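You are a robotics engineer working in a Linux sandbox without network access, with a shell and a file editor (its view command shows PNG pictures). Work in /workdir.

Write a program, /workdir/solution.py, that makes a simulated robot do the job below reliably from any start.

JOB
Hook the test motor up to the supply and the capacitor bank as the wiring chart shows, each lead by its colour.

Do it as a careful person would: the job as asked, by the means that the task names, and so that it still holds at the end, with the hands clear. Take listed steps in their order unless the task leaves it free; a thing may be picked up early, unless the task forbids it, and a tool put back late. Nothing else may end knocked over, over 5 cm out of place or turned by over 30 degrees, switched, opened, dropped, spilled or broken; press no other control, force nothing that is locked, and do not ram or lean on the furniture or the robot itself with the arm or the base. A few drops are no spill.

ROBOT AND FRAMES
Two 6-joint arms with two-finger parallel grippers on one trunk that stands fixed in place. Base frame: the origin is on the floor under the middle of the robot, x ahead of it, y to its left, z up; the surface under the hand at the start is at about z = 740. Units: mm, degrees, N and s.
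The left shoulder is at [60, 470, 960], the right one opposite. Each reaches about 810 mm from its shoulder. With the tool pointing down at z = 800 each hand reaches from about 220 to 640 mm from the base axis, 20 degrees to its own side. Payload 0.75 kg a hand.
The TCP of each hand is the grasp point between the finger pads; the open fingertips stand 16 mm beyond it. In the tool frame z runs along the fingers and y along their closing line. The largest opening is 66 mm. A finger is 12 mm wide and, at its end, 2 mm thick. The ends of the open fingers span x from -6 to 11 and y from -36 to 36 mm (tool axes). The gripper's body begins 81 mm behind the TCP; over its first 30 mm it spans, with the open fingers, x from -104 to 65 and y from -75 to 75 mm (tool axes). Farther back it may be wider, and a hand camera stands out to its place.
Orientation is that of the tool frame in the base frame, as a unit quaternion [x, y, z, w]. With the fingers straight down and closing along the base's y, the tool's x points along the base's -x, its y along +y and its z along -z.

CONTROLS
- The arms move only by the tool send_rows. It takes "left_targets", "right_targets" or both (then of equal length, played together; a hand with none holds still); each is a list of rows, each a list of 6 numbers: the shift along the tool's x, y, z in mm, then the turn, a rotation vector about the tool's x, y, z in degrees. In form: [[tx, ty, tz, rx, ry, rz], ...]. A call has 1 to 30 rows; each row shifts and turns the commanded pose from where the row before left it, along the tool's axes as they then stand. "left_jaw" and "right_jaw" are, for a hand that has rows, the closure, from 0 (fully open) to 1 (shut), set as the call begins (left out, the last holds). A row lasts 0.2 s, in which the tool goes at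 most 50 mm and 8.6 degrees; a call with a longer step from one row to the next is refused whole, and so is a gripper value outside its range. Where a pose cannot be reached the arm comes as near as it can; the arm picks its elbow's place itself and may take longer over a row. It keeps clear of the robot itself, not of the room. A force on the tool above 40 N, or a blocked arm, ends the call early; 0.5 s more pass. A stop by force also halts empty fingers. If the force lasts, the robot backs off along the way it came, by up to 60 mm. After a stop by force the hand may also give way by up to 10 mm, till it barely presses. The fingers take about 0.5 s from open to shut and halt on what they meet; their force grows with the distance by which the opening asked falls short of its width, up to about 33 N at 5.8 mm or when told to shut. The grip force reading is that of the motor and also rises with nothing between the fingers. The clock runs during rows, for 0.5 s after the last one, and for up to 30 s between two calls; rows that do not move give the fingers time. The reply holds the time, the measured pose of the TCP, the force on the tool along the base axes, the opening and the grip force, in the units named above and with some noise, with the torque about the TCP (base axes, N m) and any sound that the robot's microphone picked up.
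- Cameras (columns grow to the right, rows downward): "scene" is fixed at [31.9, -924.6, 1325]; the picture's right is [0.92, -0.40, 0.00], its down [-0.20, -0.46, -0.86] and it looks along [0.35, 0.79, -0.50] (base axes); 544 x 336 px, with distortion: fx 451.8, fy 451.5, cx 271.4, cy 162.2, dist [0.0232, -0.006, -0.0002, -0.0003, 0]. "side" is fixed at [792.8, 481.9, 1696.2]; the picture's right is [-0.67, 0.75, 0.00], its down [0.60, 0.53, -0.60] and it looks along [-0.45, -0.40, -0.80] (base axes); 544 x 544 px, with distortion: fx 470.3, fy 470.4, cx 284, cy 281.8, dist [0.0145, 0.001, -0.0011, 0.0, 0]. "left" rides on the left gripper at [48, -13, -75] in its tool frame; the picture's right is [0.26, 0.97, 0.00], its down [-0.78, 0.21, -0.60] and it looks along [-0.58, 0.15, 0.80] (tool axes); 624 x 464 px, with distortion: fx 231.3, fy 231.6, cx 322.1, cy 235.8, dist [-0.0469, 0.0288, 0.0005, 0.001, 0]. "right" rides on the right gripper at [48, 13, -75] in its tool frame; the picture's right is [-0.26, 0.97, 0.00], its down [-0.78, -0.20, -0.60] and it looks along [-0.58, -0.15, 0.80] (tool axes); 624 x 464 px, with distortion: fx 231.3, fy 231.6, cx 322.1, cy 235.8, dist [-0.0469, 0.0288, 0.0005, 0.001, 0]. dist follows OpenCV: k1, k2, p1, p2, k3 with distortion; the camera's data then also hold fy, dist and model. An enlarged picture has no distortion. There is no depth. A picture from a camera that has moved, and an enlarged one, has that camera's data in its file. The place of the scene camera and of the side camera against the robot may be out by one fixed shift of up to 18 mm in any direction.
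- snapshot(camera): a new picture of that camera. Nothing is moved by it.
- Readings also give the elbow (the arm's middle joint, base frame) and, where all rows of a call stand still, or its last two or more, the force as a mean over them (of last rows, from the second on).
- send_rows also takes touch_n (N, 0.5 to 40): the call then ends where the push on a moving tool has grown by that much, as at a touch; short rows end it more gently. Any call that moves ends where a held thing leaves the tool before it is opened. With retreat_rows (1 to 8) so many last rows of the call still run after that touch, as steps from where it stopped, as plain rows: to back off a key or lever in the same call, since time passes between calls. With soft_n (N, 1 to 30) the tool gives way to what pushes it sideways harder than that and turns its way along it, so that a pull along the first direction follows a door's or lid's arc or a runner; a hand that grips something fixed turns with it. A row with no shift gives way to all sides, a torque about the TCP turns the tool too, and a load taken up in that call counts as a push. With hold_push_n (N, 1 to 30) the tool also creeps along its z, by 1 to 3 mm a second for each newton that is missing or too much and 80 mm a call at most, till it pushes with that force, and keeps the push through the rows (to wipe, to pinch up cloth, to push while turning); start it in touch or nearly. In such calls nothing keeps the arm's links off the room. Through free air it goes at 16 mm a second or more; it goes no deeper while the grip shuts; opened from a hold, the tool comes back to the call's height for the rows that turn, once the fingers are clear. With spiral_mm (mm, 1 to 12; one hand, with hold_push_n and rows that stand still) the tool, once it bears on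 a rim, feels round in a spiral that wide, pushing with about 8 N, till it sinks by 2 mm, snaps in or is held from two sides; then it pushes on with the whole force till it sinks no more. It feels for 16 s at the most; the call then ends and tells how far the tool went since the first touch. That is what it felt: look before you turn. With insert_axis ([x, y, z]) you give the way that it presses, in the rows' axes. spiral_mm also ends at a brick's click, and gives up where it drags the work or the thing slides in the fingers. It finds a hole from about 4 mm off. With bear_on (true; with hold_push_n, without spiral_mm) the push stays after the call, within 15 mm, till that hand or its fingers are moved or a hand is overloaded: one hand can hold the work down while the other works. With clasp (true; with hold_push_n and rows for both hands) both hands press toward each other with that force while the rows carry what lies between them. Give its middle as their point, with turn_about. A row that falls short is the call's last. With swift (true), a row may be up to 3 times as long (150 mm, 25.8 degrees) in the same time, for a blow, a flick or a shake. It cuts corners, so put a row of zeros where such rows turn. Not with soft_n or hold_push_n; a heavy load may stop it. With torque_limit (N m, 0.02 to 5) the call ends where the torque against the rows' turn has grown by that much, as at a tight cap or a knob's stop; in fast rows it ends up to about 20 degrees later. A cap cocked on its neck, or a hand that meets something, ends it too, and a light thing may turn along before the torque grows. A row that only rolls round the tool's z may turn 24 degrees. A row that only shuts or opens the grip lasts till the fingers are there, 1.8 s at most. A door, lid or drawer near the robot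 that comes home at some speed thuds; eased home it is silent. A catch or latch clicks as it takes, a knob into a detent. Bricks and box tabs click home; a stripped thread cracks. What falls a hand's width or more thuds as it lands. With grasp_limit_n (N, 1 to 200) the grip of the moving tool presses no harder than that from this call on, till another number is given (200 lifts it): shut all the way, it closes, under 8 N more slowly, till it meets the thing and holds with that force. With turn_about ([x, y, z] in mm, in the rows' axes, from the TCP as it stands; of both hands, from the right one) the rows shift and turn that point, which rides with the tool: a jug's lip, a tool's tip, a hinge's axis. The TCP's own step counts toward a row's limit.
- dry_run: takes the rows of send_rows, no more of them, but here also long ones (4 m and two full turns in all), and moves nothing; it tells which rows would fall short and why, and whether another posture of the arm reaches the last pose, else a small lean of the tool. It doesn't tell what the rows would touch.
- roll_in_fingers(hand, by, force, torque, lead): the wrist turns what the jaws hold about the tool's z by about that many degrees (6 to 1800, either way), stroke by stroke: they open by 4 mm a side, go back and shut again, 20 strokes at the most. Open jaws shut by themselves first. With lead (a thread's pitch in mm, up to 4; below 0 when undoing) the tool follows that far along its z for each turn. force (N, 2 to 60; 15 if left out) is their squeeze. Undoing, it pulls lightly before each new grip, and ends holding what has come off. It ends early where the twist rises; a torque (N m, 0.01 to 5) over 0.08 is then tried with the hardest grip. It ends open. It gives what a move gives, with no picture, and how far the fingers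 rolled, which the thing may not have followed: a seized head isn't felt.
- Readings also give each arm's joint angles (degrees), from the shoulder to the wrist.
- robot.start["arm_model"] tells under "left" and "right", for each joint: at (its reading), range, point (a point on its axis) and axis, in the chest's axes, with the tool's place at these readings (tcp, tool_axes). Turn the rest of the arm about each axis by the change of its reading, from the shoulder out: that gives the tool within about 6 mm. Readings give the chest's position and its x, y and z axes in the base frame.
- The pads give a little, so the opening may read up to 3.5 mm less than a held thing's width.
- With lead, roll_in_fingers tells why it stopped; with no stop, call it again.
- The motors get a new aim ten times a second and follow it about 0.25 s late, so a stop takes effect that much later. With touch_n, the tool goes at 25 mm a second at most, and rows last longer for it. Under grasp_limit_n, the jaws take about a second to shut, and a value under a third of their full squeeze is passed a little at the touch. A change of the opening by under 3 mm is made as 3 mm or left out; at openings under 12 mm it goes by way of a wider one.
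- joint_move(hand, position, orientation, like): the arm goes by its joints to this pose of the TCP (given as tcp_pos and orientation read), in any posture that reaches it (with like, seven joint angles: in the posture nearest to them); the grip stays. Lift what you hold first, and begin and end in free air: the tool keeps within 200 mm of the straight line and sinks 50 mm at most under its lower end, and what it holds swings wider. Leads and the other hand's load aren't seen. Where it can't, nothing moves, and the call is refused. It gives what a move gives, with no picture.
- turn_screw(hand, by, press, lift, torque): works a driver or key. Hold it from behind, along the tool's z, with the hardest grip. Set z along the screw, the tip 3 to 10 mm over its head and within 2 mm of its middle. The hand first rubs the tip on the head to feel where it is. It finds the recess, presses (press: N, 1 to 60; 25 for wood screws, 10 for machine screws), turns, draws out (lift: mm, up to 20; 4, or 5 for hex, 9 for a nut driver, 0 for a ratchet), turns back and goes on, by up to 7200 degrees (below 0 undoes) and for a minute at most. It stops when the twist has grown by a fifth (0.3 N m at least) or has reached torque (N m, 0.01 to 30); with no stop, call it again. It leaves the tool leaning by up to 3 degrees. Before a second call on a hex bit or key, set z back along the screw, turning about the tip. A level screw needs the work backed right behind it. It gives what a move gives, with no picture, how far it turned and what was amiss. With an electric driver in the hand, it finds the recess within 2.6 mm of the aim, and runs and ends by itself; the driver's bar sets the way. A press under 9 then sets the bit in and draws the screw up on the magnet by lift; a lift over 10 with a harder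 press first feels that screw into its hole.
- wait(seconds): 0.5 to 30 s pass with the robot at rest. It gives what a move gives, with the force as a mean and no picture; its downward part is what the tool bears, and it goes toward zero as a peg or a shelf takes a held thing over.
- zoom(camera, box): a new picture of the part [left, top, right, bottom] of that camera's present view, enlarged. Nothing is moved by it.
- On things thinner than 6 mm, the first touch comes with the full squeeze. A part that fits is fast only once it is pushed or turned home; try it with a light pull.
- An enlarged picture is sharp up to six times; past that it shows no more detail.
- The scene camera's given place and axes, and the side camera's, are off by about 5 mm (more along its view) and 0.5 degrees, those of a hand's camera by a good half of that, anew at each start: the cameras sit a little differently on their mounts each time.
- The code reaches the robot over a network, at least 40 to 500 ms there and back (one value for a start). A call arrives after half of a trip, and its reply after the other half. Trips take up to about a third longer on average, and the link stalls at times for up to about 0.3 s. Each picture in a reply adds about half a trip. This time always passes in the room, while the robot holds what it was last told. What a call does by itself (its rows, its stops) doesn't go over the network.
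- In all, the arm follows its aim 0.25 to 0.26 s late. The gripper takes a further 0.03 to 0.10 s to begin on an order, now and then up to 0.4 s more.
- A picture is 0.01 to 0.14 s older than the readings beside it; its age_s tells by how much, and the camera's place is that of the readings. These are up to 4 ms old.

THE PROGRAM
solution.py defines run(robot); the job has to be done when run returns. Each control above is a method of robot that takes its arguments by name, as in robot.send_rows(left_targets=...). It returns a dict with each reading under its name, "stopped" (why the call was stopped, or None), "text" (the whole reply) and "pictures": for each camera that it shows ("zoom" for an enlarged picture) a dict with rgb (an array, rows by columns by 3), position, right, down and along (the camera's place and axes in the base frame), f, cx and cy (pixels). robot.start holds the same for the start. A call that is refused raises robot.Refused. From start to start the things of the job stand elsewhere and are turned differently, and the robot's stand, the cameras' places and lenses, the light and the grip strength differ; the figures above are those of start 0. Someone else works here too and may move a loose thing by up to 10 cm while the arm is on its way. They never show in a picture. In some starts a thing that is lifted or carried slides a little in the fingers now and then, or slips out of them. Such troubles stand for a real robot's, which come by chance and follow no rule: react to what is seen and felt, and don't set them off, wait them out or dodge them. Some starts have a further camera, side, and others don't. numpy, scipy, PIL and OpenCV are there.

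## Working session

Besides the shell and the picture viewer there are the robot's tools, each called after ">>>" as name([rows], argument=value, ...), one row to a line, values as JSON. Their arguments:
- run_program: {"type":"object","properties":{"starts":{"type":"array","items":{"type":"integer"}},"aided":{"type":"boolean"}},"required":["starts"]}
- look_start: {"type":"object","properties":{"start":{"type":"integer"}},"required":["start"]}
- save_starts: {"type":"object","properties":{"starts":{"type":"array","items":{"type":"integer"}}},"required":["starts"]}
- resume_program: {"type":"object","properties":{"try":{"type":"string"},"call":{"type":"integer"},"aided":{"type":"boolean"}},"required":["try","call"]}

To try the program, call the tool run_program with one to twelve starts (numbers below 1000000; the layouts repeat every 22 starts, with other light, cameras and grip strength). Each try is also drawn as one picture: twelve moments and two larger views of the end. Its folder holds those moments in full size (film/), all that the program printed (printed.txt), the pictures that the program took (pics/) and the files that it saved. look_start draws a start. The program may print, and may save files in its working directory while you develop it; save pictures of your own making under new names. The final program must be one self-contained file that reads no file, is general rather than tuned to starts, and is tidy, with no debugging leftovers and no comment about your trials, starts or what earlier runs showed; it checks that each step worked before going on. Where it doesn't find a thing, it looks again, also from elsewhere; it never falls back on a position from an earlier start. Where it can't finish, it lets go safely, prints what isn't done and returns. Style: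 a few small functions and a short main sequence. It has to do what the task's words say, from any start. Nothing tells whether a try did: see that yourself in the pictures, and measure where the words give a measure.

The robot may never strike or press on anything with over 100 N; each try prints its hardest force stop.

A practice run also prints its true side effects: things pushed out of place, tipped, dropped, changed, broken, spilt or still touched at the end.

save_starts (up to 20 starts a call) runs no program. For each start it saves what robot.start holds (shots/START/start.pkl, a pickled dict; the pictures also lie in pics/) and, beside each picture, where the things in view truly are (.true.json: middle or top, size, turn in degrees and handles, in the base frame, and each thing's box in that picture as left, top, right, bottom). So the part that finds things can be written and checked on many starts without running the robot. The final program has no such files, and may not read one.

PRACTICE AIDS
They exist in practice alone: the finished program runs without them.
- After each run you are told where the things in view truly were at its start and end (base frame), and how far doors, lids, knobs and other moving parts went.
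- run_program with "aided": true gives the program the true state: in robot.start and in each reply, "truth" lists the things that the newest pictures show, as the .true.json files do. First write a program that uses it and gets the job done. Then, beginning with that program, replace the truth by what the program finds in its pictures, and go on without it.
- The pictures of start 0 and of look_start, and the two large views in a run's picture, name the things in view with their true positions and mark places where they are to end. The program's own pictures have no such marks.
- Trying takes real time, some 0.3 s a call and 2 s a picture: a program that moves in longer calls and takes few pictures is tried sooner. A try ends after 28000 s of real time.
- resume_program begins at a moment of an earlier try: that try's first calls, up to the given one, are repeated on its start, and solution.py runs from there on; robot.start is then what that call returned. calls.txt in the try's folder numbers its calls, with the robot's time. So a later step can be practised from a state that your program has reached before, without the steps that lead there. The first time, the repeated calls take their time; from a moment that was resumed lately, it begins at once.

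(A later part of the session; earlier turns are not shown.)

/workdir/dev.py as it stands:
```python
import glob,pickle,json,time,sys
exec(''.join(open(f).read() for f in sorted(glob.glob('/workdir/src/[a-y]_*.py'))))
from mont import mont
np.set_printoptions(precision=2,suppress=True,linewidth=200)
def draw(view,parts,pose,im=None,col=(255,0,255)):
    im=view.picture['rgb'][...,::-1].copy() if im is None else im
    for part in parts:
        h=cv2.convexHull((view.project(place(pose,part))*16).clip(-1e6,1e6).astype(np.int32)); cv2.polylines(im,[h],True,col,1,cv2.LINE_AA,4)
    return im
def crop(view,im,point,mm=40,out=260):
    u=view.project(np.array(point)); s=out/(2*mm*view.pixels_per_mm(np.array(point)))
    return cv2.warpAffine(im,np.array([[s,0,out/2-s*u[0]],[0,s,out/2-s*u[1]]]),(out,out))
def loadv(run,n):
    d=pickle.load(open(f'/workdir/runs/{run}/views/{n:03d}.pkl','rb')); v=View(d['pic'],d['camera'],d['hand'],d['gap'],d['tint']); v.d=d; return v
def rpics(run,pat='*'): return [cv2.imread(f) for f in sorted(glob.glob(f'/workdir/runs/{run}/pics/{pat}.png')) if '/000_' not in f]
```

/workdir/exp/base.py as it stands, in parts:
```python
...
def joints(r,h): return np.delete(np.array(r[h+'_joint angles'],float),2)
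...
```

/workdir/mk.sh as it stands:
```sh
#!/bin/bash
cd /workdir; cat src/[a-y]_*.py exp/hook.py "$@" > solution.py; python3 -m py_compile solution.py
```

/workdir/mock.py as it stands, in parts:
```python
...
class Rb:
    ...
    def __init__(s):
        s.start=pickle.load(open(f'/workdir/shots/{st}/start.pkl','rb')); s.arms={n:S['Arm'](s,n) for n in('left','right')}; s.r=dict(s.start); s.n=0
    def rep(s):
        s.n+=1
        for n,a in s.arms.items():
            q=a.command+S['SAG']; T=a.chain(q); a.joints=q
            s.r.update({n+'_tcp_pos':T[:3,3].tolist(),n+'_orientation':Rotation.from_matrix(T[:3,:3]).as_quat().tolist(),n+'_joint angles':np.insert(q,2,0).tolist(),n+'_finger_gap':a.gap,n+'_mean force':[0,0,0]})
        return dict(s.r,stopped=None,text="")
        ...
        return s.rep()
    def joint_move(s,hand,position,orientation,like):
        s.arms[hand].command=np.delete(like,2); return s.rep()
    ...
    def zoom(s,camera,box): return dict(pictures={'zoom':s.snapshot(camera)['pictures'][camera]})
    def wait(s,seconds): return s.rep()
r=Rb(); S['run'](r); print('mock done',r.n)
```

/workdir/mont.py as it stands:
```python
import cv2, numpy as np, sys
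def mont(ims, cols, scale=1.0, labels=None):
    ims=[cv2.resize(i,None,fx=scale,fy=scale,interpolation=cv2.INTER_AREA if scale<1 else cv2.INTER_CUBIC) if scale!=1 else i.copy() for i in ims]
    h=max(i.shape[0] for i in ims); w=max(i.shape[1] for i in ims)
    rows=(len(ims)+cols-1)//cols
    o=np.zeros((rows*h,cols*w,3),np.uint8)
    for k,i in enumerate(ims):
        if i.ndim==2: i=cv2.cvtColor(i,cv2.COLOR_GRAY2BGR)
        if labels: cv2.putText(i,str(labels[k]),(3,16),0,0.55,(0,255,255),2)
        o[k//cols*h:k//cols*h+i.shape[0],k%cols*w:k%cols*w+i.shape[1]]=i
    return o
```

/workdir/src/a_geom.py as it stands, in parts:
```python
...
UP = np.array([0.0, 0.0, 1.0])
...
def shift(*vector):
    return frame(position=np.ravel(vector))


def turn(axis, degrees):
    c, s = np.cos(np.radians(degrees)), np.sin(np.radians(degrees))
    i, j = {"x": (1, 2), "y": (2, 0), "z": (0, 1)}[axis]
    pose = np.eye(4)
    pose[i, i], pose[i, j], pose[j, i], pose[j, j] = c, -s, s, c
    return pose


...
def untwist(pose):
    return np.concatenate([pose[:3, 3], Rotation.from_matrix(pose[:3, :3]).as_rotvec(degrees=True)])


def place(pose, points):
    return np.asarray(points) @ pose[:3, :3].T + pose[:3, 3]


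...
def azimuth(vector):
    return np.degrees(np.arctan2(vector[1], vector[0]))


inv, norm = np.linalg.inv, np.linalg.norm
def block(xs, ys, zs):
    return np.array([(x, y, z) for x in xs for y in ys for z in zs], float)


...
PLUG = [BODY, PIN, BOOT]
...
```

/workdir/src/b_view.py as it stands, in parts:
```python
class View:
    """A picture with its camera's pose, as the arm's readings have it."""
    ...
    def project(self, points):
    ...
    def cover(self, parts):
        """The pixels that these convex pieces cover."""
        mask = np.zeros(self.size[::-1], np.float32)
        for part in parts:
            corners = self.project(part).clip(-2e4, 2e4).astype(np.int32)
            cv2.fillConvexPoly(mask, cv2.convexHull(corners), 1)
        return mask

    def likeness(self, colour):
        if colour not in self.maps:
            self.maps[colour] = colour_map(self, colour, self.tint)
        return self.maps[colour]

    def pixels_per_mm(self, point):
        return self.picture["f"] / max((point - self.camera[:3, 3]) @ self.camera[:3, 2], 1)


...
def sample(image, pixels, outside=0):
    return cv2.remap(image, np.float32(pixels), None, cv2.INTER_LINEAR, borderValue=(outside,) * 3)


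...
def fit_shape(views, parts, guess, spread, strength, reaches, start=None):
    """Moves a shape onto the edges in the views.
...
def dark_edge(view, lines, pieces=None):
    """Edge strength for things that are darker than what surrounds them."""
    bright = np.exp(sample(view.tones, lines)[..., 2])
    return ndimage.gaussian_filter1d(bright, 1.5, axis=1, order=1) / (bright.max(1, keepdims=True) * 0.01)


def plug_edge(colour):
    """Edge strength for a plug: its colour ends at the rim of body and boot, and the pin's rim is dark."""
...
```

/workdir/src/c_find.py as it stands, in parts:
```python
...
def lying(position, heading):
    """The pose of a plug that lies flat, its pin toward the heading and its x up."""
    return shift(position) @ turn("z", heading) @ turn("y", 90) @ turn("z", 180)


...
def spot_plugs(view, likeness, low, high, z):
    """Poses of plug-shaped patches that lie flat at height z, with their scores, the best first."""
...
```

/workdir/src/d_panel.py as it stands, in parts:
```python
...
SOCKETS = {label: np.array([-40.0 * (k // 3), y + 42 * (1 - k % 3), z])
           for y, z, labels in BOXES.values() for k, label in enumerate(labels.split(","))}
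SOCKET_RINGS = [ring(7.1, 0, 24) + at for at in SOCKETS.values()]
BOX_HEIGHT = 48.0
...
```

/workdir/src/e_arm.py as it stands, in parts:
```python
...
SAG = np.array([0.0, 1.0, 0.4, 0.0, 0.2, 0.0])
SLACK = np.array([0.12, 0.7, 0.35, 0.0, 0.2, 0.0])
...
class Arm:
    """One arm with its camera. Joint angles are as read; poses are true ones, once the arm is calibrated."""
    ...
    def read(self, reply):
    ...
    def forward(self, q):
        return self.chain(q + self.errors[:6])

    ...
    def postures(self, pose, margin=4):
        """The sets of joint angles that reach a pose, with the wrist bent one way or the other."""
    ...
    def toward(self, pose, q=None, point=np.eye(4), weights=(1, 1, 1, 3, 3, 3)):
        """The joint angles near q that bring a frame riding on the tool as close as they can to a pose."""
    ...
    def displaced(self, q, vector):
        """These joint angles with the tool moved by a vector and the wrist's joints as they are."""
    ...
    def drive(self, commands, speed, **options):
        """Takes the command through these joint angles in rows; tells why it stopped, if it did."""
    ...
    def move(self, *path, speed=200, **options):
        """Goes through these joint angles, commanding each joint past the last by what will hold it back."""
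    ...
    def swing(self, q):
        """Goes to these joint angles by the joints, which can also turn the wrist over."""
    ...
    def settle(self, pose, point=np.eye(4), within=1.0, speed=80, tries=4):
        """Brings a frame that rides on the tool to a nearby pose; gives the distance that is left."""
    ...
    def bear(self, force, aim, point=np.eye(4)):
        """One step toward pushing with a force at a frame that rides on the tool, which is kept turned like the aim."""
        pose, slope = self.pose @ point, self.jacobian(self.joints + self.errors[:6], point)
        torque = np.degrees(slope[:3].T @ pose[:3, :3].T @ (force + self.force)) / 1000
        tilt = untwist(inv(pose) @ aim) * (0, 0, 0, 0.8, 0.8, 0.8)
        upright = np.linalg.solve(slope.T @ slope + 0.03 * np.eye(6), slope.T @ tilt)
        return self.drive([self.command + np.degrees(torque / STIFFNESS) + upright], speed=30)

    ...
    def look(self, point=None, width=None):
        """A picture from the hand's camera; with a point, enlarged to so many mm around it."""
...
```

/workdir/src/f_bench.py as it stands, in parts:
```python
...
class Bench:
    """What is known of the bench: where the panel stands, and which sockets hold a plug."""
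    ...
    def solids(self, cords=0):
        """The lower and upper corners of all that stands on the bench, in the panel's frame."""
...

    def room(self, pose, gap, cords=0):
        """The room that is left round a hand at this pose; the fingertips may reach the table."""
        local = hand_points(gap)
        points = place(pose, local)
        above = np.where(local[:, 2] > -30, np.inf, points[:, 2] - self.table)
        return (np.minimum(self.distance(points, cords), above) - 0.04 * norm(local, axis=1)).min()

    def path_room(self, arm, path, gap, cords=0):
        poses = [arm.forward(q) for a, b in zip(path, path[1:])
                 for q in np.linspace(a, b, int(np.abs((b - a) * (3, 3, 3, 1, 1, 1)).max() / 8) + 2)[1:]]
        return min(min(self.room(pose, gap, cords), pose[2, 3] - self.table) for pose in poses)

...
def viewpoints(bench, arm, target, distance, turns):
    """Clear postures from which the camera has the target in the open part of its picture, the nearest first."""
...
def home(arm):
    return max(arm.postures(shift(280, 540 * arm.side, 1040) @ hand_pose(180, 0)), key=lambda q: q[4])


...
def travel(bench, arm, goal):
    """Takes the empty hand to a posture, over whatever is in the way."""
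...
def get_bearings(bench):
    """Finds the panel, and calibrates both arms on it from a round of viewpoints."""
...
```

View /workdir/v/a.png

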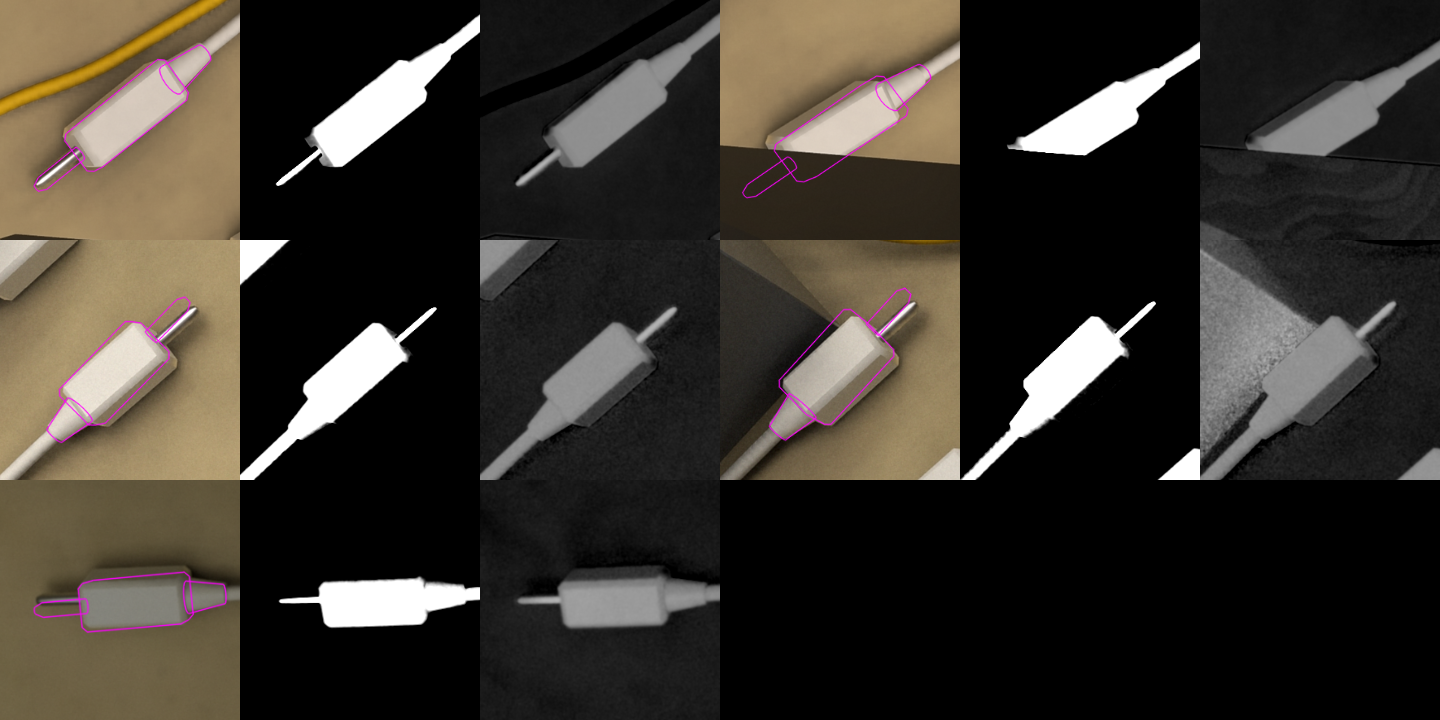

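```bash
cd /workdir && cat > t18.py <<'EOF'
from dev import *
def pe(colour,a,w):
    def strength(view, lines, pieces):
        change = norm(ndimage.gaussian_filter1d(sample(view.tones, lines), 1.5, axis=1, order=1) * (1, 1, w), axis=2)
        likeness = ndimage.uniform_filter1d(sample(view.likeness(colour), lines), 5, axis=1)
        ends = (a+(1-a)*np.roll(likeness, 5, axis=1)) * (1 - np.roll(likeness, -5, axis=1))
        return np.where(pieces[:, None] == 1, dark_edge(view, lines), np.minimum(change, 0.02 + change / 4) * (0.1 + ends) / 0.006)
    return strength
for a,w in ((0,.25),(.5,.25),(.5,.5),(.8,.5)):
  print(a,w)
  for r,n in (('014_start2',30),('014_start2',31),('014_start4',34),('014_start4',35),('014_start20',32),('014_start20',33),('014_start4',41),('014_start4',42),('014_start4',43),('014_start2',35),('014_start2',36)):
    v=loadv(r,n); p=v.d['args'][0]; tb=v.d['panel'][2,3]-48; c='white'
    F=spot_plugs(v,v.likeness(c),p[:2]-35,p[:2]+35,tb+12)
    P,sh=fit_shape([v],PLUG,shift(0,0,-5.5)@F[0][1],[3,3,3,6,3,3],pe(c,a,w),[2.5,1.5,.8,.6])
    print('  ',r,n,'%.2f'%F[0][0],P[:3,3]-(0,0,tb),'%.0f'%azimuth(P[:,2]),P[2,1:3]*57.3,sh)
EOF
python3 t18.py
```

```text
0 0.25
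   014_start2 30 1.35 [ 401.51 -282.02    4.26] 26 [-7.81 -0.68] [0.87 0.48 0.79]
   014_start2 31 1.30 [ 361.11 -241.32    5.07] 21 [ 0.09 -1.53] [0.31 0.   0.84]
   014_start4 34 1.37 [ 534.77 -338.18    5.93] -4 [ 0.35 -0.16] [0.55 0.48 0.83]
   014_start4 35 1.36 [ 540.33 -295.03    8.5 ] -3 [ 1.05 -0.57] [0.32 0.28 0.22]
   014_start20 32 1.35 [ 602.04 -244.91    5.68] 23 [-9.65  0.34] [0.46 0.04 0.83]
   014_start20 33 1.36 [ 587.19 -202.72    4.28] 20 [-0.58 -1.57] [0.53 0.64 0.83]
   014_start4 41 1.38 [ 537.61 -336.8     6.5 ] -4 [-2.34 -1.58] [1.   0.21 0.83]
   014_start4 42 1.36 [ 536.01 -335.94    6.04] -4 [ 0.72 -1.  ] [1.   0.65 0.87]
   014_start4 43 1.38 [ 534.8  -336.23    6.02] -3 [-0.19 -2.08] [0.74 0.61 0.88]
   014_start2 35 1.35 [ 402.93 -280.44    5.61] 26 [-0.03 -0.02] [1.   0.29 0.82]
   014_start2 36 1.36 [ 401.91 -281.13    5.64] 26 [-1.77 -1.77] [0.58 0.39 0.83]
0.5 0.25
   014_start2 30 1.35 [ 401.49 -282.03    4.2 ] 26 [-7.61  0.01] [0.9  0.52 0.42]
   014_start2 31 1.30 [ 360.92 -241.24    4.76] 21 [ 0.36 -1.45] [0.75 0.   0.84]
   014_start4 34 1.37 [ 534.88 -338.36    6.37] -4 [-0.5  -0.04] [1.   0.48 0.83]
   014_start4 35 1.36 [ 537.91 -293.88    6.97] -3 [-1.68 -1.17] [0.95 0.41 0.88]
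   014_start20 32 1.35 [ 601.67 -245.29    6.92] 23 [-8.45 -0.54] [0.4  0.16 0.78]
   014_start20 33 1.36 [ 586.86 -203.69    6.18] 20 [-0.18 -1.85] [0.96 0.62 0.7 ]
   014_start4 41 1.38 [ 537.61 -336.8     6.52] -4 [-2.29 -1.68] [1.   0.24 0.83]
   014_start4 42 1.36 [ 536.03 -335.94    6.13] -4 [ 0.72 -0.99] [1.   0.61 0.87]
   014_start4 43 1.38 [ 534.83 -336.25    6.1 ] -3 [-0.18 -1.67] [1.   0.61 0.88]
   014_start2 35 1.35 [ 402.9  -280.49    5.56] 26 [ 0.32 -2.53] [1.   0.48 0.87]
   014_start2 36 1.36 [ 402.   -281.26    5.86] 26 [-0.12 -1.26] [1.   0.41 0.88]
0.5 0.5
   014_start2 30 1.35 [ 401.45 -282.02    4.06] 26 [-7.74 -0.15] [0.9  0.52 0.58]
   014_start2 31 1.30 [ 360.85 -241.22    4.61] 21 [ 0.29 -1.54] [0.75 0.   0.88]
   014_start4 34 1.37 [ 534.84 -338.28    6.18] -4 [-0.59 -0.09] [1.   0.48 0.83]
   014_start4 35 1.36 [ 538.53 -295.02    8.9 ] -3 [-2.92 -1.56] [0.82 0.34 0.92]
   014_start20 32 1.35 [ 601.83 -245.      6.23] 23 [-7.87 -0.25] [0.39 0.24 0.78]
   014_start20 33 1.36 [ 586.85 -203.71    6.23] 20 [-0.5  -2.01] [0.94 0.62 0.65]
   014_start4 41 1.38 [ 537.6  -336.81    6.48] -4 [-2.28 -1.62] [1.   0.24 0.88]
   014_start4 42 1.36 [ 536.03 -335.94    6.06] -4 [ 0.62 -0.99] [1.   0.65 0.87]
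   014_start4 43 1.38 [ 534.84 -336.24    6.04] -3 [-0.22 -1.58] [1.   0.61 0.88]
   014_start2 35 1.35 [ 402.91 -280.5     5.58] 26 [ 0.36 -2.61] [1.   0.45 0.87]
   014_start2 36 1.36 [ 401.99 -281.26    5.85] 26 [-0.15 -1.22] [1.   0.41 0.88]
0.8 0.5
   014_start2 30 1.35 [ 401.43 -282.02    3.96] 26 [-7.59  0.3 ] [0.92 0.52 0.38]
   014_start2 31 1.30 [ 359.9  -241.98    5.76] 20 [-0.19  1.59] [0.64 0.   0.7 ]
   014_start4 34 1.37 [ 534.88 -338.34    6.34] -4 [-0.63 -0.08] [1.   0.48 0.83]
   014_start4 35 1.36 [ 539.13 -295.08    8.98] -3 [-2.79 -2.14] [0.82 0.34 0.33]
   014_start20 32 1.35 [ 602.06 -246.3     6.62] 20 [ 0.31 -1.64] [0.97 0.6  0.82]
   014_start20 33 1.36 [ 586.81 -203.85    6.56] 20 [-0.36 -1.91] [1.   0.62 0.48]
   014_start4 41 1.38 [ 537.55 -337.04    6.85] -4 [ 0.24 -1.77] [1.   0.69 0.88]
   014_start4 42 1.36 [ 536.04 -335.94    6.12] -4 [ 0.61 -1.  ] [1.   0.61 0.87]
   014_start4 43 1.38 [ 534.84 -336.25    6.09] -3 [-0.2  -1.63] [1.   0.61 0.88]
   014_start2 35 1.35 [ 402.96 -280.51    5.76] 26 [ 0.53 -2.42] [1.   0.42 0.87]
   014_start2 36 1.36 [ 402.   -281.3     5.96] 26 [-0.2  -1.32] [1.   0.41 0.88]
```

```bash
cd /workdir && python3 - <<'EOF'
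p='src/b_view.py'; s=open(p).read()
old=s[s.index('        change = norm(ndimage.gaussian_filter1d(sample(view.tones'):s.index('    return strength')]
new='''        change = norm(ndimage.gaussian_filter1d(sample(view.tones, lines), 1.5, axis=1, order=1) * (1, 1, 0.4), axis=2)
        likeness = ndimage.uniform_filter1d(sample(view.likeness(colour), lines), 5, axis=1)
        inside = np.maximum(np.roll(likeness, 5, axis=1), 0.7 if colour == "white" else 0.1)
        rim = np.minimum(change, 0.02 + change / 4) * (0.1 + inside * (1 - np.roll(likeness, -5, axis=1))) / 0.006
        return np.where(pieces[:, None] == 1, dark_edge(view, lines), rim)
'''
s=s.replace(old,new); open(p,'w').write(s)

p='src/c_find.py'; s=open(p).read()
s+='''

def spot_lying(view, colour, middle, reach, floor):
    """Plugs of a colour that seem to lie on a floor near a point. Of a white one only the upper face shows well."""
    raised = 5.5 if colour == "white" else 0.0
    spots = spot_plugs(view, view.likeness(colour), middle[:2] - reach, middle[:2] + reach, floor + 6.5 + raised)
    return [(score, shift(-raised * UP) @ pose) for score, pose in spots if score > 0.9]


def measure_lying(view, colour, middle, floor, reach=40):
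    """The pose of the plug that lies nearest to a point, from a close picture, if there is one."""
    spots = sorted(spot_lying(view, colour, middle, reach, floor), key=lambda s: norm(s[1][:3, 3] - middle) - 60 * s[0])
    for score, guess in spots[:3]:
        pose, shares = fit_shape([view], PLUG, guess, (4, 3, 3, 6, 5, 4), plug_edge(colour), (3, 1.8, 1, 0.6))
        if score + shares @ (0.6, 0.15, 0.25) > 1.7:
            return pose
'''
open(p,'w').write(s)
EOF
cat > src/g_plan.py <<'EOF'


OPENING = 28
CORD_LENGTH = 400
# Lean of the hand toward the cord, turn about the vertical and lean to the side, against the lying plug.
PLUGGING_GRIPS = [(lean, *skew, 0) for lean in (35, 28, 20) for skew in ((0, 0), (8, 0), (-8, 0), (0, 12), (0, -12))]
MOVING_GRIPS = [(lean, 0, roll, back) for lean in (35, 20, 0, -20, -35) for roll in (0, 15, -15) for back in (0, 180)]


def hand_on_plug(lean, yaw=0, roll=0, back=0):
    """The hand's pose in the frame of a lying plug, with the fingertips just down on what the plug lies on."""
    pose = (shift(0, 0, -3) @ turn("x", yaw) @ turn("z", roll) @ turn("y", lean - 90) @ turn("z", back)
            @ shift(0, 0, -11.5))
    tips = place(pose, block((-5.5, 5.5), (-OPENING / 2, OPENING / 2), (16.5,)))
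    return shift(-6.5 - tips[:, 0].min(), 0, 0) @ pose


def held_by(grip):
    """The plug's pose in the tool frame once the fingers have squared it."""
    return inv(hand_on_plug(grip[0], back=grip[3]))


def seated(bench, socket, yaw=0.0):
    """A plug's pose in a socket; at no yaw the face that lay up is toward the robot."""
    return bench.panel @ shift(SOCKETS[socket]) @ turn("z", yaw) @ turn("y", 180) @ shift(0, 0, -14)


def ease(bench, arm, q, gap, cords=0):
    """How comfortable a posture is: 0 at best, and less the nearer it is to a thing or to a limit of the arm."""
    room = bench.room(arm.forward(q), gap, cords)
    limits = min((q - arm.low).min(), (arm.high - q).min(), abs(q[4]) - 3, q[2] - arm.crook - 12)
    return -np.inf if room < 0 else min(room - 12, 0) + min(limits - 15, 0)


def plugging_postures(bench, arm, socket, held):
    """Ways to put the held plug into a socket, as (ease, posture, yaw)."""
    found = []
    for yaw in range(-60, 61, 10):
        for q in arm.postures(seated(bench, socket, yaw) @ inv(held)):
            if any(above[4] * q[4] > 0 for above in arm.postures(shift(25 * UP) @ arm.forward(q))):
                found.append((ease(bench, arm, q, 24) - abs(yaw) / 8, q, yaw))
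    return [way for way in found if way[0] > -np.inf]


def grasping_postures(bench, arm, plug, grips):
    """Ways to take a lying plug, as (ease, posture, grip)."""
    flat = lying(plug[:3, 3], azimuth(plug[:, 2]))
    found = [(ease(bench, arm, q, OPENING) - (abs(grip[1]) + abs(grip[2])) / 2, q, grip)
             for grip in grips for q in arm.postures(flat @ hand_on_plug(*grip))]
    return [way for way in found if way[0] > -np.inf]


def trailing(arm, held, start, goal, other_end):
    """From -1 to 1: how well the cord keeps to the side of its other end while the wrist turns."""
    plug = arm.forward((start + goal) / 2) @ held
    across = np.cross(UP, arm.forward((start + goal) / 2)[:3, 2])
    side = np.tanh((other_end - arm.forward(goal)[:3, 3]) @ across / norm(across) / 40)
    return -side * plug[:3, 2] @ across / norm(across)


def direct_plans(bench, plug, socket, other_end, grips=PLUGGING_GRIPS):
    """Ways to take a plug and put it into a socket with one grip, the best first."""
    plans = []
    for arm in bench.arms.values():
        grasps = grasping_postures(bench, arm, plug, grips)
        goals = {lean: plugging_postures(bench, arm, socket, held_by((lean, 0, 0, 0))) for lean in {g[2][0] for g in grasps}}
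        for taking, q, grip in grasps:
            ways = [way for way in goals[grip[0]] if way[1][4] * q[4] > 0]
            if ways:
                putting, goal, _ = max(ways, key=lambda way: way[0])
                score = taking + putting + (grip[0] - 35) / 3 + 8 * (trailing(arm, held_by(grip), q, goal, other_end) - 1)
                plans.append(SimpleNamespace(score=score, arm=arm, plug=plug, grip=grip, posture=q, spot=None))
    return sorted(plans, key=lambda plan: -plan.score)


def carrying_path(bench, arm, goal):
    """Postures that take a held plug up, across while the wrist turns, and down to a goal."""
    start = arm.joints
    a, b = arm.forward(start)[:3, 3], arm.forward(goal)[:3, 3]
    paths = []
    for height in (130, 160, 190, 220):
        path = []
        for share in np.linspace(0, 1, 7):
            q = start + share * (goal - start)
            path.append(arm.displaced(q, np.r_[(a + share * (b - a))[:2], bench.table + height] - arm.forward(q)[:3, 3]))
        paths.append(path)
    return max(paths, key=lambda path: min(bench.path_room(arm, path, 12, cords=20), 10)) + [goal]
EOF
cat > src/h_act.py <<'EOF'


SURVEYS = [(110, 330), (110, -330), (60, 500), (60, -500), (-130, 200), (-130, -200), (130, 170), (130, -170),
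           (-130, 0), (-130, 420), (-130, -420)]


def use_arm(bench, arm):
    """Sends the other arm out of the way."""
    for other in bench.arms.values():
        if other is not arm and np.abs(other.joints - home(other)).max() > 5:
            travel(bench, other, home(other))


def look_at(bench, target, distance):
    """Takes the nearer hand to where it sees a point from above, and gives that arm, if either can."""
    for arm in sorted(bench.arms.values(), key=lambda arm: -arm.side * target[1]):
        for q in viewpoints(bench, arm, target, distance, product(range(0, 360, 30), (18, 35)))[:1]:
            use_arm(bench, arm)
            travel(bench, arm, q)
            return arm


def find_plugs(bench, colour, count, near):
    """Looks round the bench, beginning near a point, for loose plugs of a colour."""
    plugs, more = [], 2
    targets = [place(bench.panel, (x, y, -BOX_HEIGHT)) for x, y in SURVEYS]
    while targets and len(plugs) < count and more:
        more -= bool(plugs)
        targets.sort(key=lambda target: norm(target - (plugs[0][:3, 3] if plugs else near)))
        target = targets.pop(0)
        arm = look_at(bench, target, 300)
        if arm is None:
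            continue
        spots = [pose[:3, 3] for _, pose in spot_lying(arm.look(), colour, target, 300, bench.table)]
        for spot in [spot for spot in spots if bench.in_the_open(spot)][:5]:
            if len(plugs) < count and all(norm(place(plug, (0, 0, -8)) - spot) > 24 for plug in plugs):
                plug = measure_lying(arm.look(spot, 90), colour, spot, bench.table)
                if plug is not None and all(norm((plug - known)[:3, 3]) > 10 for known in plugs):
                    plugs.append(plug)
    return plugs


def touch_down(arm, pose):
    """Lowers the hand to a pose, and on till the fingertips rest lightly on what is under them."""
    for depth in (3, 6, 9):
        goal = arm.toward(shift(-depth * UP) @ pose)
        arm.drive([goal - SAG + np.sign(goal - arm.joints) * SLACK], speed=30)
        if arm.pose[2, 3] > pose[2, 3] - depth + 1.5:
            break
    arm.drive([arm.joints - SAG + np.sign(goal - arm.joints) * SLACK], speed=30)


def measure_held(arm, colour, held):
    """Where the plug is between the fingers, if it still is."""
    if not 10 < arm.gap < 14:
        return None
    view = arm.look(place(arm.pose @ held, (0, 0, 4)), 64)
    pose, shares = fit_shape([view], PLUG, view.hand @ held, (1.5, 1.5, 4, 1.5, 6, 1.5), plug_edge(colour), (4, 2, 1, 0.5))
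    log('  held', view.n, untwist(inv(view.hand @ held) @ pose), shares)
    return inv(view.hand) @ pose if shares[0] > 0.45 else None


def let_go(arm, back=55):
    """Opens the fingers a little and draws them back along their length."""
    arm.grip(25)
    arm.move(*(arm.toward(arm.pose @ shift(0, 0, -way)) for way in (back / 2, back)), speed=80)


def pick(bench, colour, plan):
    """Takes a lying plug and lifts it; gives its pose in the tool frame, or None with the hand empty."""
    arm, plug, q = plan.arm, plan.plug, plan.posture
    use_arm(bench, arm)
    arm.grip(OPENING)
    travel(bench, arm, arm.displaced(q, 70 * UP))
    for width, height in ((110, 25), (70, 6)):
        plug = measure_lying(arm.look(plug[:3, 3], width), colour, plug[:3, 3], plug[2, 3] - 6.5)
        log('  hover', len(_views)-1, None if plug is None else untwist(inv(plan.plug) @ plug))
        if plug is None or norm((plug - plan.plug)[:3, 3]) > 15 or plug[:3, 2] @ plan.plug[:3, 2] < 0.95:
            return None
        hand = lying(plug[:3, 3], azimuth(plug[:, 2])) @ hand_on_plug(*plan.grip)
        arm.settle(shift(height * UP) @ hand, within=height / 5)
    touch_down(arm, hand)
    log('  down', untwist(inv(hand) @ arm.pose), (arm.pose-hand)[2,3], arm.force)
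    arm.grip(0)
    arm.move(arm.displaced(arm.joints, 45 * UP), speed=80)
    log('  gap', arm.gap)
    held = measure_held(arm, colour, held_by(plan.grip))
    if held is None:
        arm.move(arm.toward(shift(3 * UP) @ hand), speed=80)
        let_go(arm)
    return held


def depth_in(arm, held, goal):
    """How far the pin is in its socket: 14 mm when the plug is home."""
    return 14 + place(inv(goal) @ arm.pose @ held, (0, 0, 0))[2]


def aim_at(bench, arm, colour, socket, yaw, held):
    """Brings the pin close over its socket; gives the plug's poses in the tool and when home, as last seen."""
    goal = seated(bench, socket, yaw)
    for height in (22, 7):
        arm.settle(goal @ shift(0, 0, 14 - height), held @ shift(0, 0, 28), within=height / 7)
        held = measure_held(arm, colour, held)
        if held is None:
            return None, None
        view = arm.look()
        view.hide(PLUG, [view.hand @ held] + [seated(bench, name, turned) for name, turned in bench.filled.items()])
        panel, shares = fit_shape([view], SOCKET_RINGS, bench.panel, (2, 2, 2, 0.7, 0.7, 0.7), dark_edge, (2.5, 1.5, 0.7))
        goal = panel @ inv(bench.panel) @ seated(bench, socket, yaw)
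        log('  aim', view.n, (goal - seated(bench, socket, yaw))[:3, 3], untwist(inv(bench.panel) @ panel)[3:], (shares > 0.6).sum(), shares[list(SOCKETS).index(socket)])
    return held, goal


def enter(arm, held, goal):
    """Lowers the pin into the mouth of its socket; tells whether it went in."""
    tip = held @ shift(0, 0, 28)
    arm.settle(goal @ shift(0, 0, 11), tip, within=0.5, speed=30)
    log('  over', untwist(inv(goal) @ arm.pose @ tip), arm.force)
    for depth in (-1, 1, 3, 5, 6):
        arm.move(arm.toward(goal @ shift(0, 0, 14 + depth), point=tip), speed=30)
        log('  enter', depth, untwist(inv(goal @ shift(0,0,14)) @ arm.pose @ tip), arm.force)
        if depth_in(arm, held, goal) > 4:
            return True
    return False


def press_home(arm, held, goal):
    """Pushes the plug straight down, harder and harder, till it snaps in; then takes the load off."""
    arm.heard, point, aim = "", held @ shift(0, 0, 22), arm.pose @ held
    for force in (10, 17, 23, 27, 30, 32, 34, 35, 36, 36.5, 37, 37):
        stopped = arm.bear(-force * UP, aim, point)
        log('  press', force, untwist(inv(goal @ shift(0,0,14)) @ arm.pose @ held @ shift(0,0,28)), arm.force, arm.heard, stopped)
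        if "snap" in arm.heard or stopped:
            break
    for force in (12, 3, 0):
        arm.bear(-force * UP, aim, point)
    log('  unload', untwist(inv(goal @ shift(0,0,14)) @ arm.pose @ held @ shift(0,0,28)), arm.force)
    return "snap" in arm.heard


def plug_in(bench, arm, colour, socket, held):
    """Carries the held plug to a socket and seats it; tells whether it did."""
    ways = [way for way in plugging_postures(bench, arm, socket, held) if way[1][4] * arm.joints[4] > 0]
    if not ways:
        log('  no way')
        return False
    _, q, yaw = max(ways, key=lambda way: way[0] - np.abs(way[1] - arm.joints).max() / 50)
    log('  carry', arm.joints, q, yaw)
    arm.move(*carrying_path(bench, arm, arm.displaced(q, 55 * UP)), speed=150)
    for _ in range(3):
        held, goal = aim_at(bench, arm, colour, socket, yaw, held)
        if held is None:
            return False
        if enter(arm, held, goal) and press_home(arm, held, goal):
            let_go(arm)
            bench.filled[socket] = yaw
            return True
    return False
EOF
python3 - <<'EOF'
p='/workdir/src/b_view.py'; s=open(p).read()
s=s.replace('''    def likeness(self, colour):''','''    def hide(self, parts, poses):
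        """Leaves out of all searches what a shape covers at these poses."""
        self.hidden = np.maximum(self.hidden, self.cover([place(pose, part) for pose in poses for part in parts]))

    def likeness(self, colour):''',1); open(p,'w').write(s)
p='/workdir/src/f_bench.py'; s=open(p).read()
s=s.replace('''    def room(self, pose''','''    def in_the_open(self, point):
        """Whether a point is over the bench top and outside the things that stand on it."""
        x, y, _ = place(inv(self.panel), point)
        things = self.solids()[:5, :, :2]
        return -225 < x < 300 and abs(y) < 680 and not np.all((things[:, 0] < (x, y)) & ((x, y) < things[:, 1]), axis=1).any()

    def room(self, pose''',1); open(p,'w').write(s)
EOF
cat > exp/hook.py <<'EOF'

# ---- dev hooks
import pickle,sys,os,time
np.set_printoptions(precision=1,suppress=True,linewidth=200)
_log=open('log.txt','w',buffering=1); _views=[]; _state={'calls':0,'bench':None,'robot':None}
def log(*a): print(*[round(float(x),2) if isinstance(x,(float,np.floating)) else x for x in a],file=_log)
_look=Arm.look
def _look2(self,*a,**k):
    v=_look(self,*a,**k); os.makedirs('views',exist_ok=True); v.n=len(_views); b=_state['bench']; f=sys._getframe(1)
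    pic=dict(v.picture); pic['rgb']=cv2.imencode('.png',pic['rgb'])[1]
    pickle.dump(dict(pic=pic,camera=v.camera,hand=v.hand,gap=v.gap,tint=v.tint,arm=self.name,q=self.joints,cmd=self.command,mount=self.mount,clock=self.reply['clock'],args=a,
        panel=b and b.panel,filled=b and dict(b.filled),caller=f.f_code.co_name,loc={k:x for k,x in f.f_locals.items() if isinstance(x,(str,np.ndarray,int,float))}),open('views/%03d.pkl'%v.n,'wb')); _views.append(1)
    return v
Arm.look=_look2
class _Count:
    def __init__(s,r): s.r=r; s.start=r.start; s.Refused=r.Refused
    def __getattr__(s,n):
        f=getattr(s.r,n)
        def g(**k):
            _state['calls']+=1; r=f(**k)
            if r.get('stopped'): log('  !! stopped',n,r['stopped'],sys._getframe(3).f_code.co_name)
            for l in r.get('text','').splitlines():
                if not l.startswith(('left','right','chest','clock','scene','side','zoom')) and l.strip() and n not in('snapshot','zoom'): log('  ..',l[:200])
            return r
        return g
_ainit=Arm.__init__
def _ainit2(self,robot,name):
    if _state['robot'] is None: _state['robot']=_Count(robot)
    _ainit(self,_state['robot'],name)
Arm.__init__=_ainit2
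_binit=Bench.__init__
def _binit2(self,*a): _binit(self,*a); _state['bench']=self
Bench.__init__=_binit2
def checkpoint(tag):
    b=_state['bench']; r=_state['robot'].wait(seconds=0.5); log('CHECKPOINT',tag,'call',_state['calls'],'clock',r['clock'],'view',len(_views))
    pickle.dump((_state['calls'],{k:v for k,v in b.__dict__.items() if k!='arms'},{n:{k:v for k,v in a.__dict__.items() if k!='robot'} for n,a in b.arms.items()}),open('cp_%d.pkl'%_state['calls'],'wb'))
def restore(robot,path):
    _state['calls'],B,A=pickle.load(open(path,'rb')); _state['robot']=_Count(robot); arms={}
    for n,d in A.items(): a=arms[n]=Arm.__new__(Arm); a.__dict__.update(d); a.robot=_state['robot']
    b=Bench(arms); b.__dict__.update(B); return b
def overview(tag=''):
    r=_state['robot']; b=_state['bench']; cam='side' if 'side' in r.start.get('pictures',{}) else 'scene'
    p=r.start['pictures'].get(cam)
    if p is None: return
    v=View(p); c=v.project(place(b.panel,(0,0,0))); h=v.pixels_per_mm(b.panel[:3,3])*330
    im=r.zoom(camera=cam,box=[int(max(c[0]-h,0)),int(max(c[1]-h*.85,0)),int(min(c[0]+h,v.size[0])),int(min(c[1]+h*.75,v.size[1]))])['pictures']['zoom']['rgb']
    os.makedirs('over',exist_ok=True); cv2.imwrite('over/%04d_%s.jpg'%(_state['calls'],tag.replace(' ','')),im[...,::-1])
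EOF
sed -i "s/d=pickle.load(open(f'\/workdir\/runs\/{run}\/views\/{n:03d}.pkl','rb')); /&d['pic']['rgb']=d['pic']['rgb'] if d['pic']['rgb'].ndim==3 else cv2.imdecode(d['pic']['rgb'],1); /" dev.py
sed -i "s/^from mont import mont/from mont import mont\nlog=print/" dev.py
cat > exp/e6.py <<'EOF'
LEADS=[("red","230 V","U1"),("blue","N","U2"),("black","COM","Z1"),("green","EARTH","PE"),("yellow","20 uF","Z2")]
def run(robot):
    bench=Bench({n:Arm(robot,n) for n in('left','right')}); get_bearings(bench)
    log(untwist(bench.panel),*[a.errors for a in bench.arms.values()])
    for colour,*sockets in LEADS:
        near=place(bench.panel,(110,330*np.sign(SOCKETS[sockets[0]][1]),-48))
        for k,socket in enumerate(sockets):
            checkpoint(colour+' '+socket)
            for attempt in range(2):
                plugs=find_plugs(bench,colour,2-k,near); log(' plugs',[(place(inv(bench.panel),p[:3,3]).round(),round(azimuth(p[:,2]))) for p in plugs])
                plans=[p for plug in plugs for p in direct_plans(bench,plug,socket,plug[:3,3] if k==0 else seated(bench,sockets[0])[:3,3])]
                if not plans: log(' no plan'); break
                plan=max(plans,key=lambda p:p.score); log(' plan',plan.score,plan.arm.name,plan.grip,plan.posture); near=plan.plug[:3,3]
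                held=pick(bench,colour,plan)
                if held is None: continue
                ok=plug_in(bench,plan.arm,colour,socket,held); log(' seated',ok); overview(socket)
                if not ok: let_go(plan.arm)
                if ok: break
            if socket not in bench.filled: break
    for a in bench.arms.values(): travel(bench,a,home(a))
    overview('end')
EOF
./mk.sh exp/e6.py && cat > t19.py <<'EOF'
from dev import *
class R: pass
def bench_for(l):
    r=R(); r.start=pickle.load(open(f'shots/{l}/start.pkl','rb')); b=Bench({n:Arm(r,n) for n in('left','right')}); b.panel=shift(*U2[l][:2],788); return b
U2=pickle.load(open('U2.pkl','rb')); PL=pickle.load(open('plugs.pkl','rb'))
if __name__=='__main__':
    print(U2[0],PL[0])
EOF
python3 t19.py
```

```text
[337.5  -36.49 787.81] [('red', array([[ -0.  ,  -0.22,   0.97, 405.18],
       [  0.  ,  -0.97,  -0.22, 360.57],
       [  1.  ,   0.  ,   0.  , 747.  ],
       [  0.  ,   0.  ,   0.  ,   1.  ]])), ('red', array([[ -0.  ,  -0.14,   0.99, 397.07],
       [  0.  ,  -0.99,  -0.14, 315.97],
       [  1.  ,   0.  ,   0.  , 746.  ],
       [  0.  ,   0.  ,   0.  ,   1.  ]])), ('blue', array([[ -0.  ,   0.42,   0.91, 375.66],
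       [  0.  ,  -0.91,   0.42, 484.04],
       [  1.  ,   0.  ,   0.  , 746.  ],
       [  0.  ,   0.  ,   0.  ,   1.  ]])), ('blue', array([[ -0.  ,   0.47,   0.88, 416.82],
       [  0.  ,  -0.88,   0.47, 449.71],
       [  1.  ,   0.  ,   0.  , 746.  ],
       [  0.  ,   0.  ,   0.  ,   1.  ]])), ('green', array([[ -0.  ,  -0.36,   0.93, 465.46],
       [  0.  ,  -0.93,  -0.36, 220.51],
       [  1.  ,   0.  ,   0.  , 746.  ],
       [  0.  ,   0.  ,   0.  ,   1.  ]])), ('green', array([[ -0.  ,  -0.36,   0.93, 449.46],
       [  0.  ,  -0.93,  -0.36, 178.51],
       [  1.  ,   0.  ,   0.  , 746.  ],
       [  0.  ,   0.  ,   0.  ,   1.  ]])), ('white', array([[  -0.  ,    0.28,    0.96,  539.27],
       [   0.  ,   -0.96,    0.28, -298.93],
       [   1.  ,    0.  ,    0.  ,  746.  ],
       [   0.  ,    0.  ,    0.  ,    1.  ]])), ('white', array([[  -0.  ,    0.17,    0.98,  544.11],
       [   0.  ,   -0.98,    0.17, -340.22],
       [   1.  ,    0.  ,    0.  ,  746.  ],
       [   0.  ,    0.  ,    0.  ,    1.  ]])), ('black', array([[  -0.  ,   -0.34,    0.94,  579.42],
       [   0.  ,   -0.94,   -0.34, -436.61],
       [   1.  ,    0.  ,    0.  ,  746.  ],
       [   0.  ,    0.  ,    0.  ,    1.  ]])), ('black', array([[  -0.  ,   -0.36,    0.93,  565.46],
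       [   0.  ,   -0.93,   -0.36, -479.49],
       [   1.  ,    0.  ,    0.  ,  746.  ],
       [   0.  ,    0.  ,    0.  ,    1.  ]]))]
```

```bash
cd /workdir && cat > t20.py <<'EOF'
from t19 import *
S={"red":("230 V","U1"),"blue":("N","U2"),"black":("COM","Z1"),"green":("EARTH","PE"),"white":("TH","TEMP")}
t=time.time()
for l in range(22):
    b=bench_for(l); out='%2d (%3.0f,%4.0f) '%(l,*U2[l][:2])
    for c in S:
        P=[p for k,p in PL[l] if k==c]; out+=' '+c[:3]+':'
        for s in S[c]:
            for p in P:
                oe=p[:3,3] if s==S[c][0] else seated(b,S[c][0])[:3,3]
                D=direct_plans(b,p,s,oe); out+=('%s%3.0f '%(D[0].arm.name[0],-D[0].score) if D else ' --  ')
            if len(P)<2: out+='     '
    print(out)
print(time.time()-t)
EOF
python3 t20.py
```

```text
 0 (337, -36)  red:l 11 l  9 l 11 l  9  blu:l  7 l  5 l  7 l  5  bla:r  5 r  8 r  6 r  9  gre:l 25 l 37 l 26 l 37  whi: --  r 27  --  r 27 
 1 (383, -61)  red:l  7  --  l  7  --   blu:l 11 l 11 l 13 l 13  bla:r 12 r 12 r  8 r  7  gre:l 14 l 14 l 15 l 15  whi:r 20 r  9 r 22 r 12 
 2 (393,  60)  red:l 13 l 15 l  6 l  9  blu:l  7 l  7 l  7 l  7  bla:r  5 r  5 r  5 r  5  gre:l 19  --  l 17  --   whi:r  8 r 14 r 23 r 30 
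 3 (392,-106)  red:l  8 l 12 l  9 l 13  blu:l 13 l 15 l 13 l 16  bla: --  r 20  --  r 19  gre:l 25 l 33 l 26 l 29  whi:r 28 r 28 r 25 r 25 
 4 (513, -58)  red:l  5 l  9 l  7 l 10  blu:l  8 l  8 l 13 l 13  bla:r  9 r  6 r  9 r  6  gre: --   --   --   --   whi:r 27      r 33      
 5 (439, -32)  red:l  9 l 12 l  8 l 11  blu:l 15 l 14 l 14 l 15  bla:r 14 r 14 r 14 r 15  gre:l 19 l 21 l 22 l 23  whi: --  r 21  --  r 26 
 6 (455,  99)  red:l 15 l 11 l 15 l 11  blu:l 11 l 11 l 11 l 11  bla:r  5 r  6 r  8 r  8  gre:l 27 l 23 l 21 l 20  whi:r 22 r 12  --   --  
 7 (441,  -2)  red:l 11  --  l 11  --   blu:l 10 l 12 l 11 l 12  bla:r  5 r  5 r  5 r  5  gre:l  7 l 32 l  7 l 32  whi: --  r 12  --  r 19 
 8 (446, 102)  red:l  5 l  9 l  5 l  9  blu:l 11 l  7 l 11 l  7  bla:r  5 r  5 r  8 r  8  gre:l 16 l 23 l 16 l 21  whi: --   --   --   --  
 9 (354,  67)  red:l  5 l 11 l  5 l 12  blu:l  6 l 10 l  9 l 11  bla:r 11 r 13 r 11 r 13  gre: --   --   --   --   whi: --   --   --   --  
10 (403,  17)  red:l 27  --  l 18  --   blu:l 11 l  7 l  5 l 10  bla:r  8 r  5 r 12 r 10  gre:l 28 l 27 l 26 l 26  whi:r 26 r 12 r 31 r 20 
11 (414,  49)  red:l  7 l  6 l  7 l  6  blu:l 12 l 12 l  9 l  9  bla:r  5 r  5 r  5 r  5  gre:l 25 l 23 l 22 l 22  whi: --   --   --   --  
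12 (462,  74)  red:l 11 l 11 l 15 l 13  blu:l  5 l  5 l  5 l  5  bla:r 11 r 11 r 13 r 11  gre:l 10 l 23 l 10 l 26  whi: --  r 12  --   --  
13 (497,  41)  red:l  5 l 10 l  5 l 10  blu:l  5 l  5 l  5 l  5  bla:r 11 r 12 r 12 r 12  gre: --   --   --   --   whi:r 25 r  9  --   --  
14 (515,  -0)  red:l 12 l 11 l 12 l 11  blu:l  6 l  6 l  7 l  7  bla:r 11 r 12 r 11 r 12  gre:l 17 l 44 l 17 l 45  whi:r 13 r 10 r 26 r 27 
15 (457,  22)  red:l  5 l  8 l  5 l  8  blu:l  6 l  5 l  7 l  5  bla:r  7 r  5 r  9 r  6  gre:l 24  --  l 23  --   whi:r 25 r 23 r 38 r 36 
16 (389, -59)  red:l  9 l 10 l  8 l  8  blu:l 14 l 11 l 16 l 13  bla:r  5 r  6 r  5 r  7  gre:l 14 l 11 l 15 l 13  whi: --  r 14  --  r 16 
17 (504,  47)  red:l 19  --  l 18  --   blu:l  5 l  5 l  5 l  5  bla:r  7 r  5 r  8 r  7  gre:l  8 l 24 l  8 l 24  whi: --  r 19  --   --  
18 (395, -60)  red:l 11 l  9 l 11 l  9  blu:l  5 l  5 l  6 l  6  bla:r 10 r  8 r 11 r  9  gre:l  8  --  l  9  --   whi:r 34 r 27 r 31 r 25 
19 (442, -34)  red:l  7 l 21 l  7 l 21  blu:l 11 l  8 l 13 l  9  bla:r  8 r 11 r  8 r 12  gre:l 27 l 23 l 31 l 30  whi:r 22 r 22 r 27 r 27 
20 (433, -10)  red:l 10 l 16 l  9 l 16  blu:l 13 l 11 l 13 l 11  bla:r  5 r  6 r  5 r  6  gre:l 26 l 12 l 26 l 11  whi:r 38 r 14 r 43 r 21 
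21 (391,  64)  red:l 14 l 25 l  9 l 16  blu:l  9 l  7 l  9 l  7  bla:r 11 r 10 r 11 r 12  gre:l  7 l  9 l 10 l 12  whi:r 18 r 16 r 41 r 39 
15.279938697814941
```

```bash
cd /workdir && python3 - <<'EOF'
s=open('mock.py').read()
s=s.replace("r=Rb(); S['run'](r)","""G=S['run'].__globals__; U2=pickle.load(open('/workdir/U2.pkl','rb')); PL=pickle.load(open('/workdir/plugs.pkl','rb'))[int(st)%22]
def gb(b):
    b.panel=G['shift'](*U2[int(st)%22][:2],788)
    for a in b.arms.values(): a.tint=np.zeros(3); a.swing(G['home'](a))
G['get_bearings']=gb
G['spot_lying']=lambda v,c,m,r,f:[(1.4,p) for k,p in PL if k==c]
G['measure_lying']=lambda v,c,m,f,reach=40:min([p for k,p in PL if k==c],key=lambda p:np.linalg.norm(p[:3,3]-m))
G['fit_shape']=lambda v,parts,g,*a,**k:(g,np.ones(len(parts)))
_b=G['Arm'].bear
def bear(s,f,*a): r=_b(s,f*0.02,*a); s.heard='snap'; return r
G['Arm'].bear=bear
r=Rb(); S['run'](r)""")
s=s.replace("s.arms={n:S['Arm'](s,n) for n in('left','right')}","s.arms={n:S['Arm'].__new__(S['Arm']) for n in('left','right')}; [S['_ainit'](a,s,n) for n,a in s.arms.items()]")
s=s.replace("    def joint_move","    def wait(s,seconds): return s.rep()\n    def joint_move").replace("s.r=dict(s.start)","s.r={k:v for k,v in s.start.items() if k!='pictures'}")
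open('mock.py','w').write(s)
EOF
time python3 mock.py 0 2>&1 | tail; head -50 /tmp/mock/log.txt
```

```text
mock done 324
[337.5 -36.5 788.    0.    0.    0. ] [0. 0. 0. 0. 0. 0. 0. 0. 0. 0. 0. 0.] [0. 0. 0. 0. 0. 0. 0. 0. 0. 0. 0. 0.]
CHECKPOINT red 230 V call 3 clock 0.0 view 0
 plugs [(array([ 68., 397., -41.]), -13), (array([ 60., 352., -42.]), -8)]
 plan -8.62 left (35, 0, 0, 0) [ 32.6  24.1 141.   39.2 -22.2 163.5]
  hover 3 [ 0. -0.  0.  0.  0.  0.]
  hover 4 [ 0. -0.  0.  0.  0.  0.]
  down [-0.5 -0.7  1.8 -0.1  1.  -0.2] -1.76 [0 0 0]
  gap 11.9
  held 5 [ 0. -0.  0.  0. -0.  0.] [1. 1. 1.]
  carry [ 32.6  14.  145.9  36.7 -24.  166.2] [ 73.1  29.9 118.8  96.9 -52.1 -39. ] 0
  held 6 [ 0. -0.  0.  0. -0.  0.] [1. 1. 1.]
  aim 7 [0. 0. 0.] [0. 0. 0.] 18 1.0
  held 8 [ 0.  0.  0.  0. -0. -0.] [1. 1. 1.]
  aim 9 [0. 0. 0.] [0. 0. 0.] 18 1.0
  over [-1.1  2.1  3.7  0.7 -0.2 -0.2] [0 0 0]
  enter -1 [ 1.1 -2.   6.3 -0.7  0.2  0.2] [0 0 0]
  press 10 [ 1.2 -1.9  6.5 -0.7  0.2  0.2] [0 0 0] snap None
  unload [ 1.3 -1.7  6.9 -0.7  0.2  0.2] [0 0 0]
 seated True
CHECKPOINT red U1 call 51 clock 0.0 view 10
 plugs [(array([ 68., 397., -41.]), -13)]
 plan -11.24 left (35, 0, 12, 0) [ 28.3  23.5 142.7  46.1 -26.  143.1]
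  hover 12 [ 0. -0.  0.  0.  0.  0.]
  hover 13 [ 0. -0.  0.  0.  0.  0.]
  down [ 4.3  3.1  3.1 -0.2  0.7 -0. ] -0.76 [0 0 0]
  gap 11.9
  held 14 [ 0.  0. -0.  0. -0. -0.] [1. 1. 1.]
  carry [ 28.6  13.5 145.8  45.2 -26.5 144.2] [ 77.4  45.2  87.3 110.7 -58.7 -57.3] 0
  held 15 [ 0.  0.  0. -0.  0.  0.] [1. 1. 1.]
  aim 16 [0. 0. 0.] [0. 0. 0.] 18 1.0
  held 17 [ 0.  0.  0.  0. -0. -0.] [1. 1. 1.]
  aim 18 [0. 0. 0.] [0. 0. 0.] 18 1.0
  over [ 1.5  0.4 10.6 -0.2 -0.2 -0. ] [0 0 0]
  enter -1 [-1.4 -0.3 -0.4  0.2  0.2  0. ] [0 0 0]
  enter 1 [ 1.4  0.2  0.4 -0.2 -0.2 -0. ] [0 0 0]
  enter 3 [-1.3 -0.   3.8  0.2  0.2  0. ] [0 0 0]
  enter 5 [ 1.4  0.1  4.3 -0.2 -0.2 -0. ] [0 0 0]
  press 10 [ 1.4  0.2  4.6 -0.2 -0.2 -0. ] [0 0 0] snap None
  unload [ 1.6  0.4  5.1 -0.2 -0.2 -0. ] [0 0 0]
 seated True
CHECKPOINT blue N call 97 clock 0.0 view 19
 plugs [(array([ 38., 521., -42.]), 25), (array([ 79., 486., -42.]), 28)]
 plan -5.12 left (35, 0, 0, 0) [ 17.6  24.4 139.9  68.2 -26.2 154. ]
  hover 22 [ 0.  0. -0. -0.  0.  0.]
  hover 23 [ 0.  0. -0. -0.  0.  0.]
  down [ 3.4  4.4  2.6 -0.3  0.8 -0.1] -0.17 [0 0 0]
  gap 11.9
  held 24 [ 0. -0.  0.  0.  0.  0.] [1. 1. 1.]
  carry [ 17.9  14.1 143.   67.1 -26.9 155.3] [ 74.9  34.2 109.1 102.2 -54.  -45.5] 0
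  held 25 [ 0.  0.  0. -0.  0.  0.] [1. 1. 1.]
real	0m10.152s
user	0m9.976s
sys	0m0.317s
```

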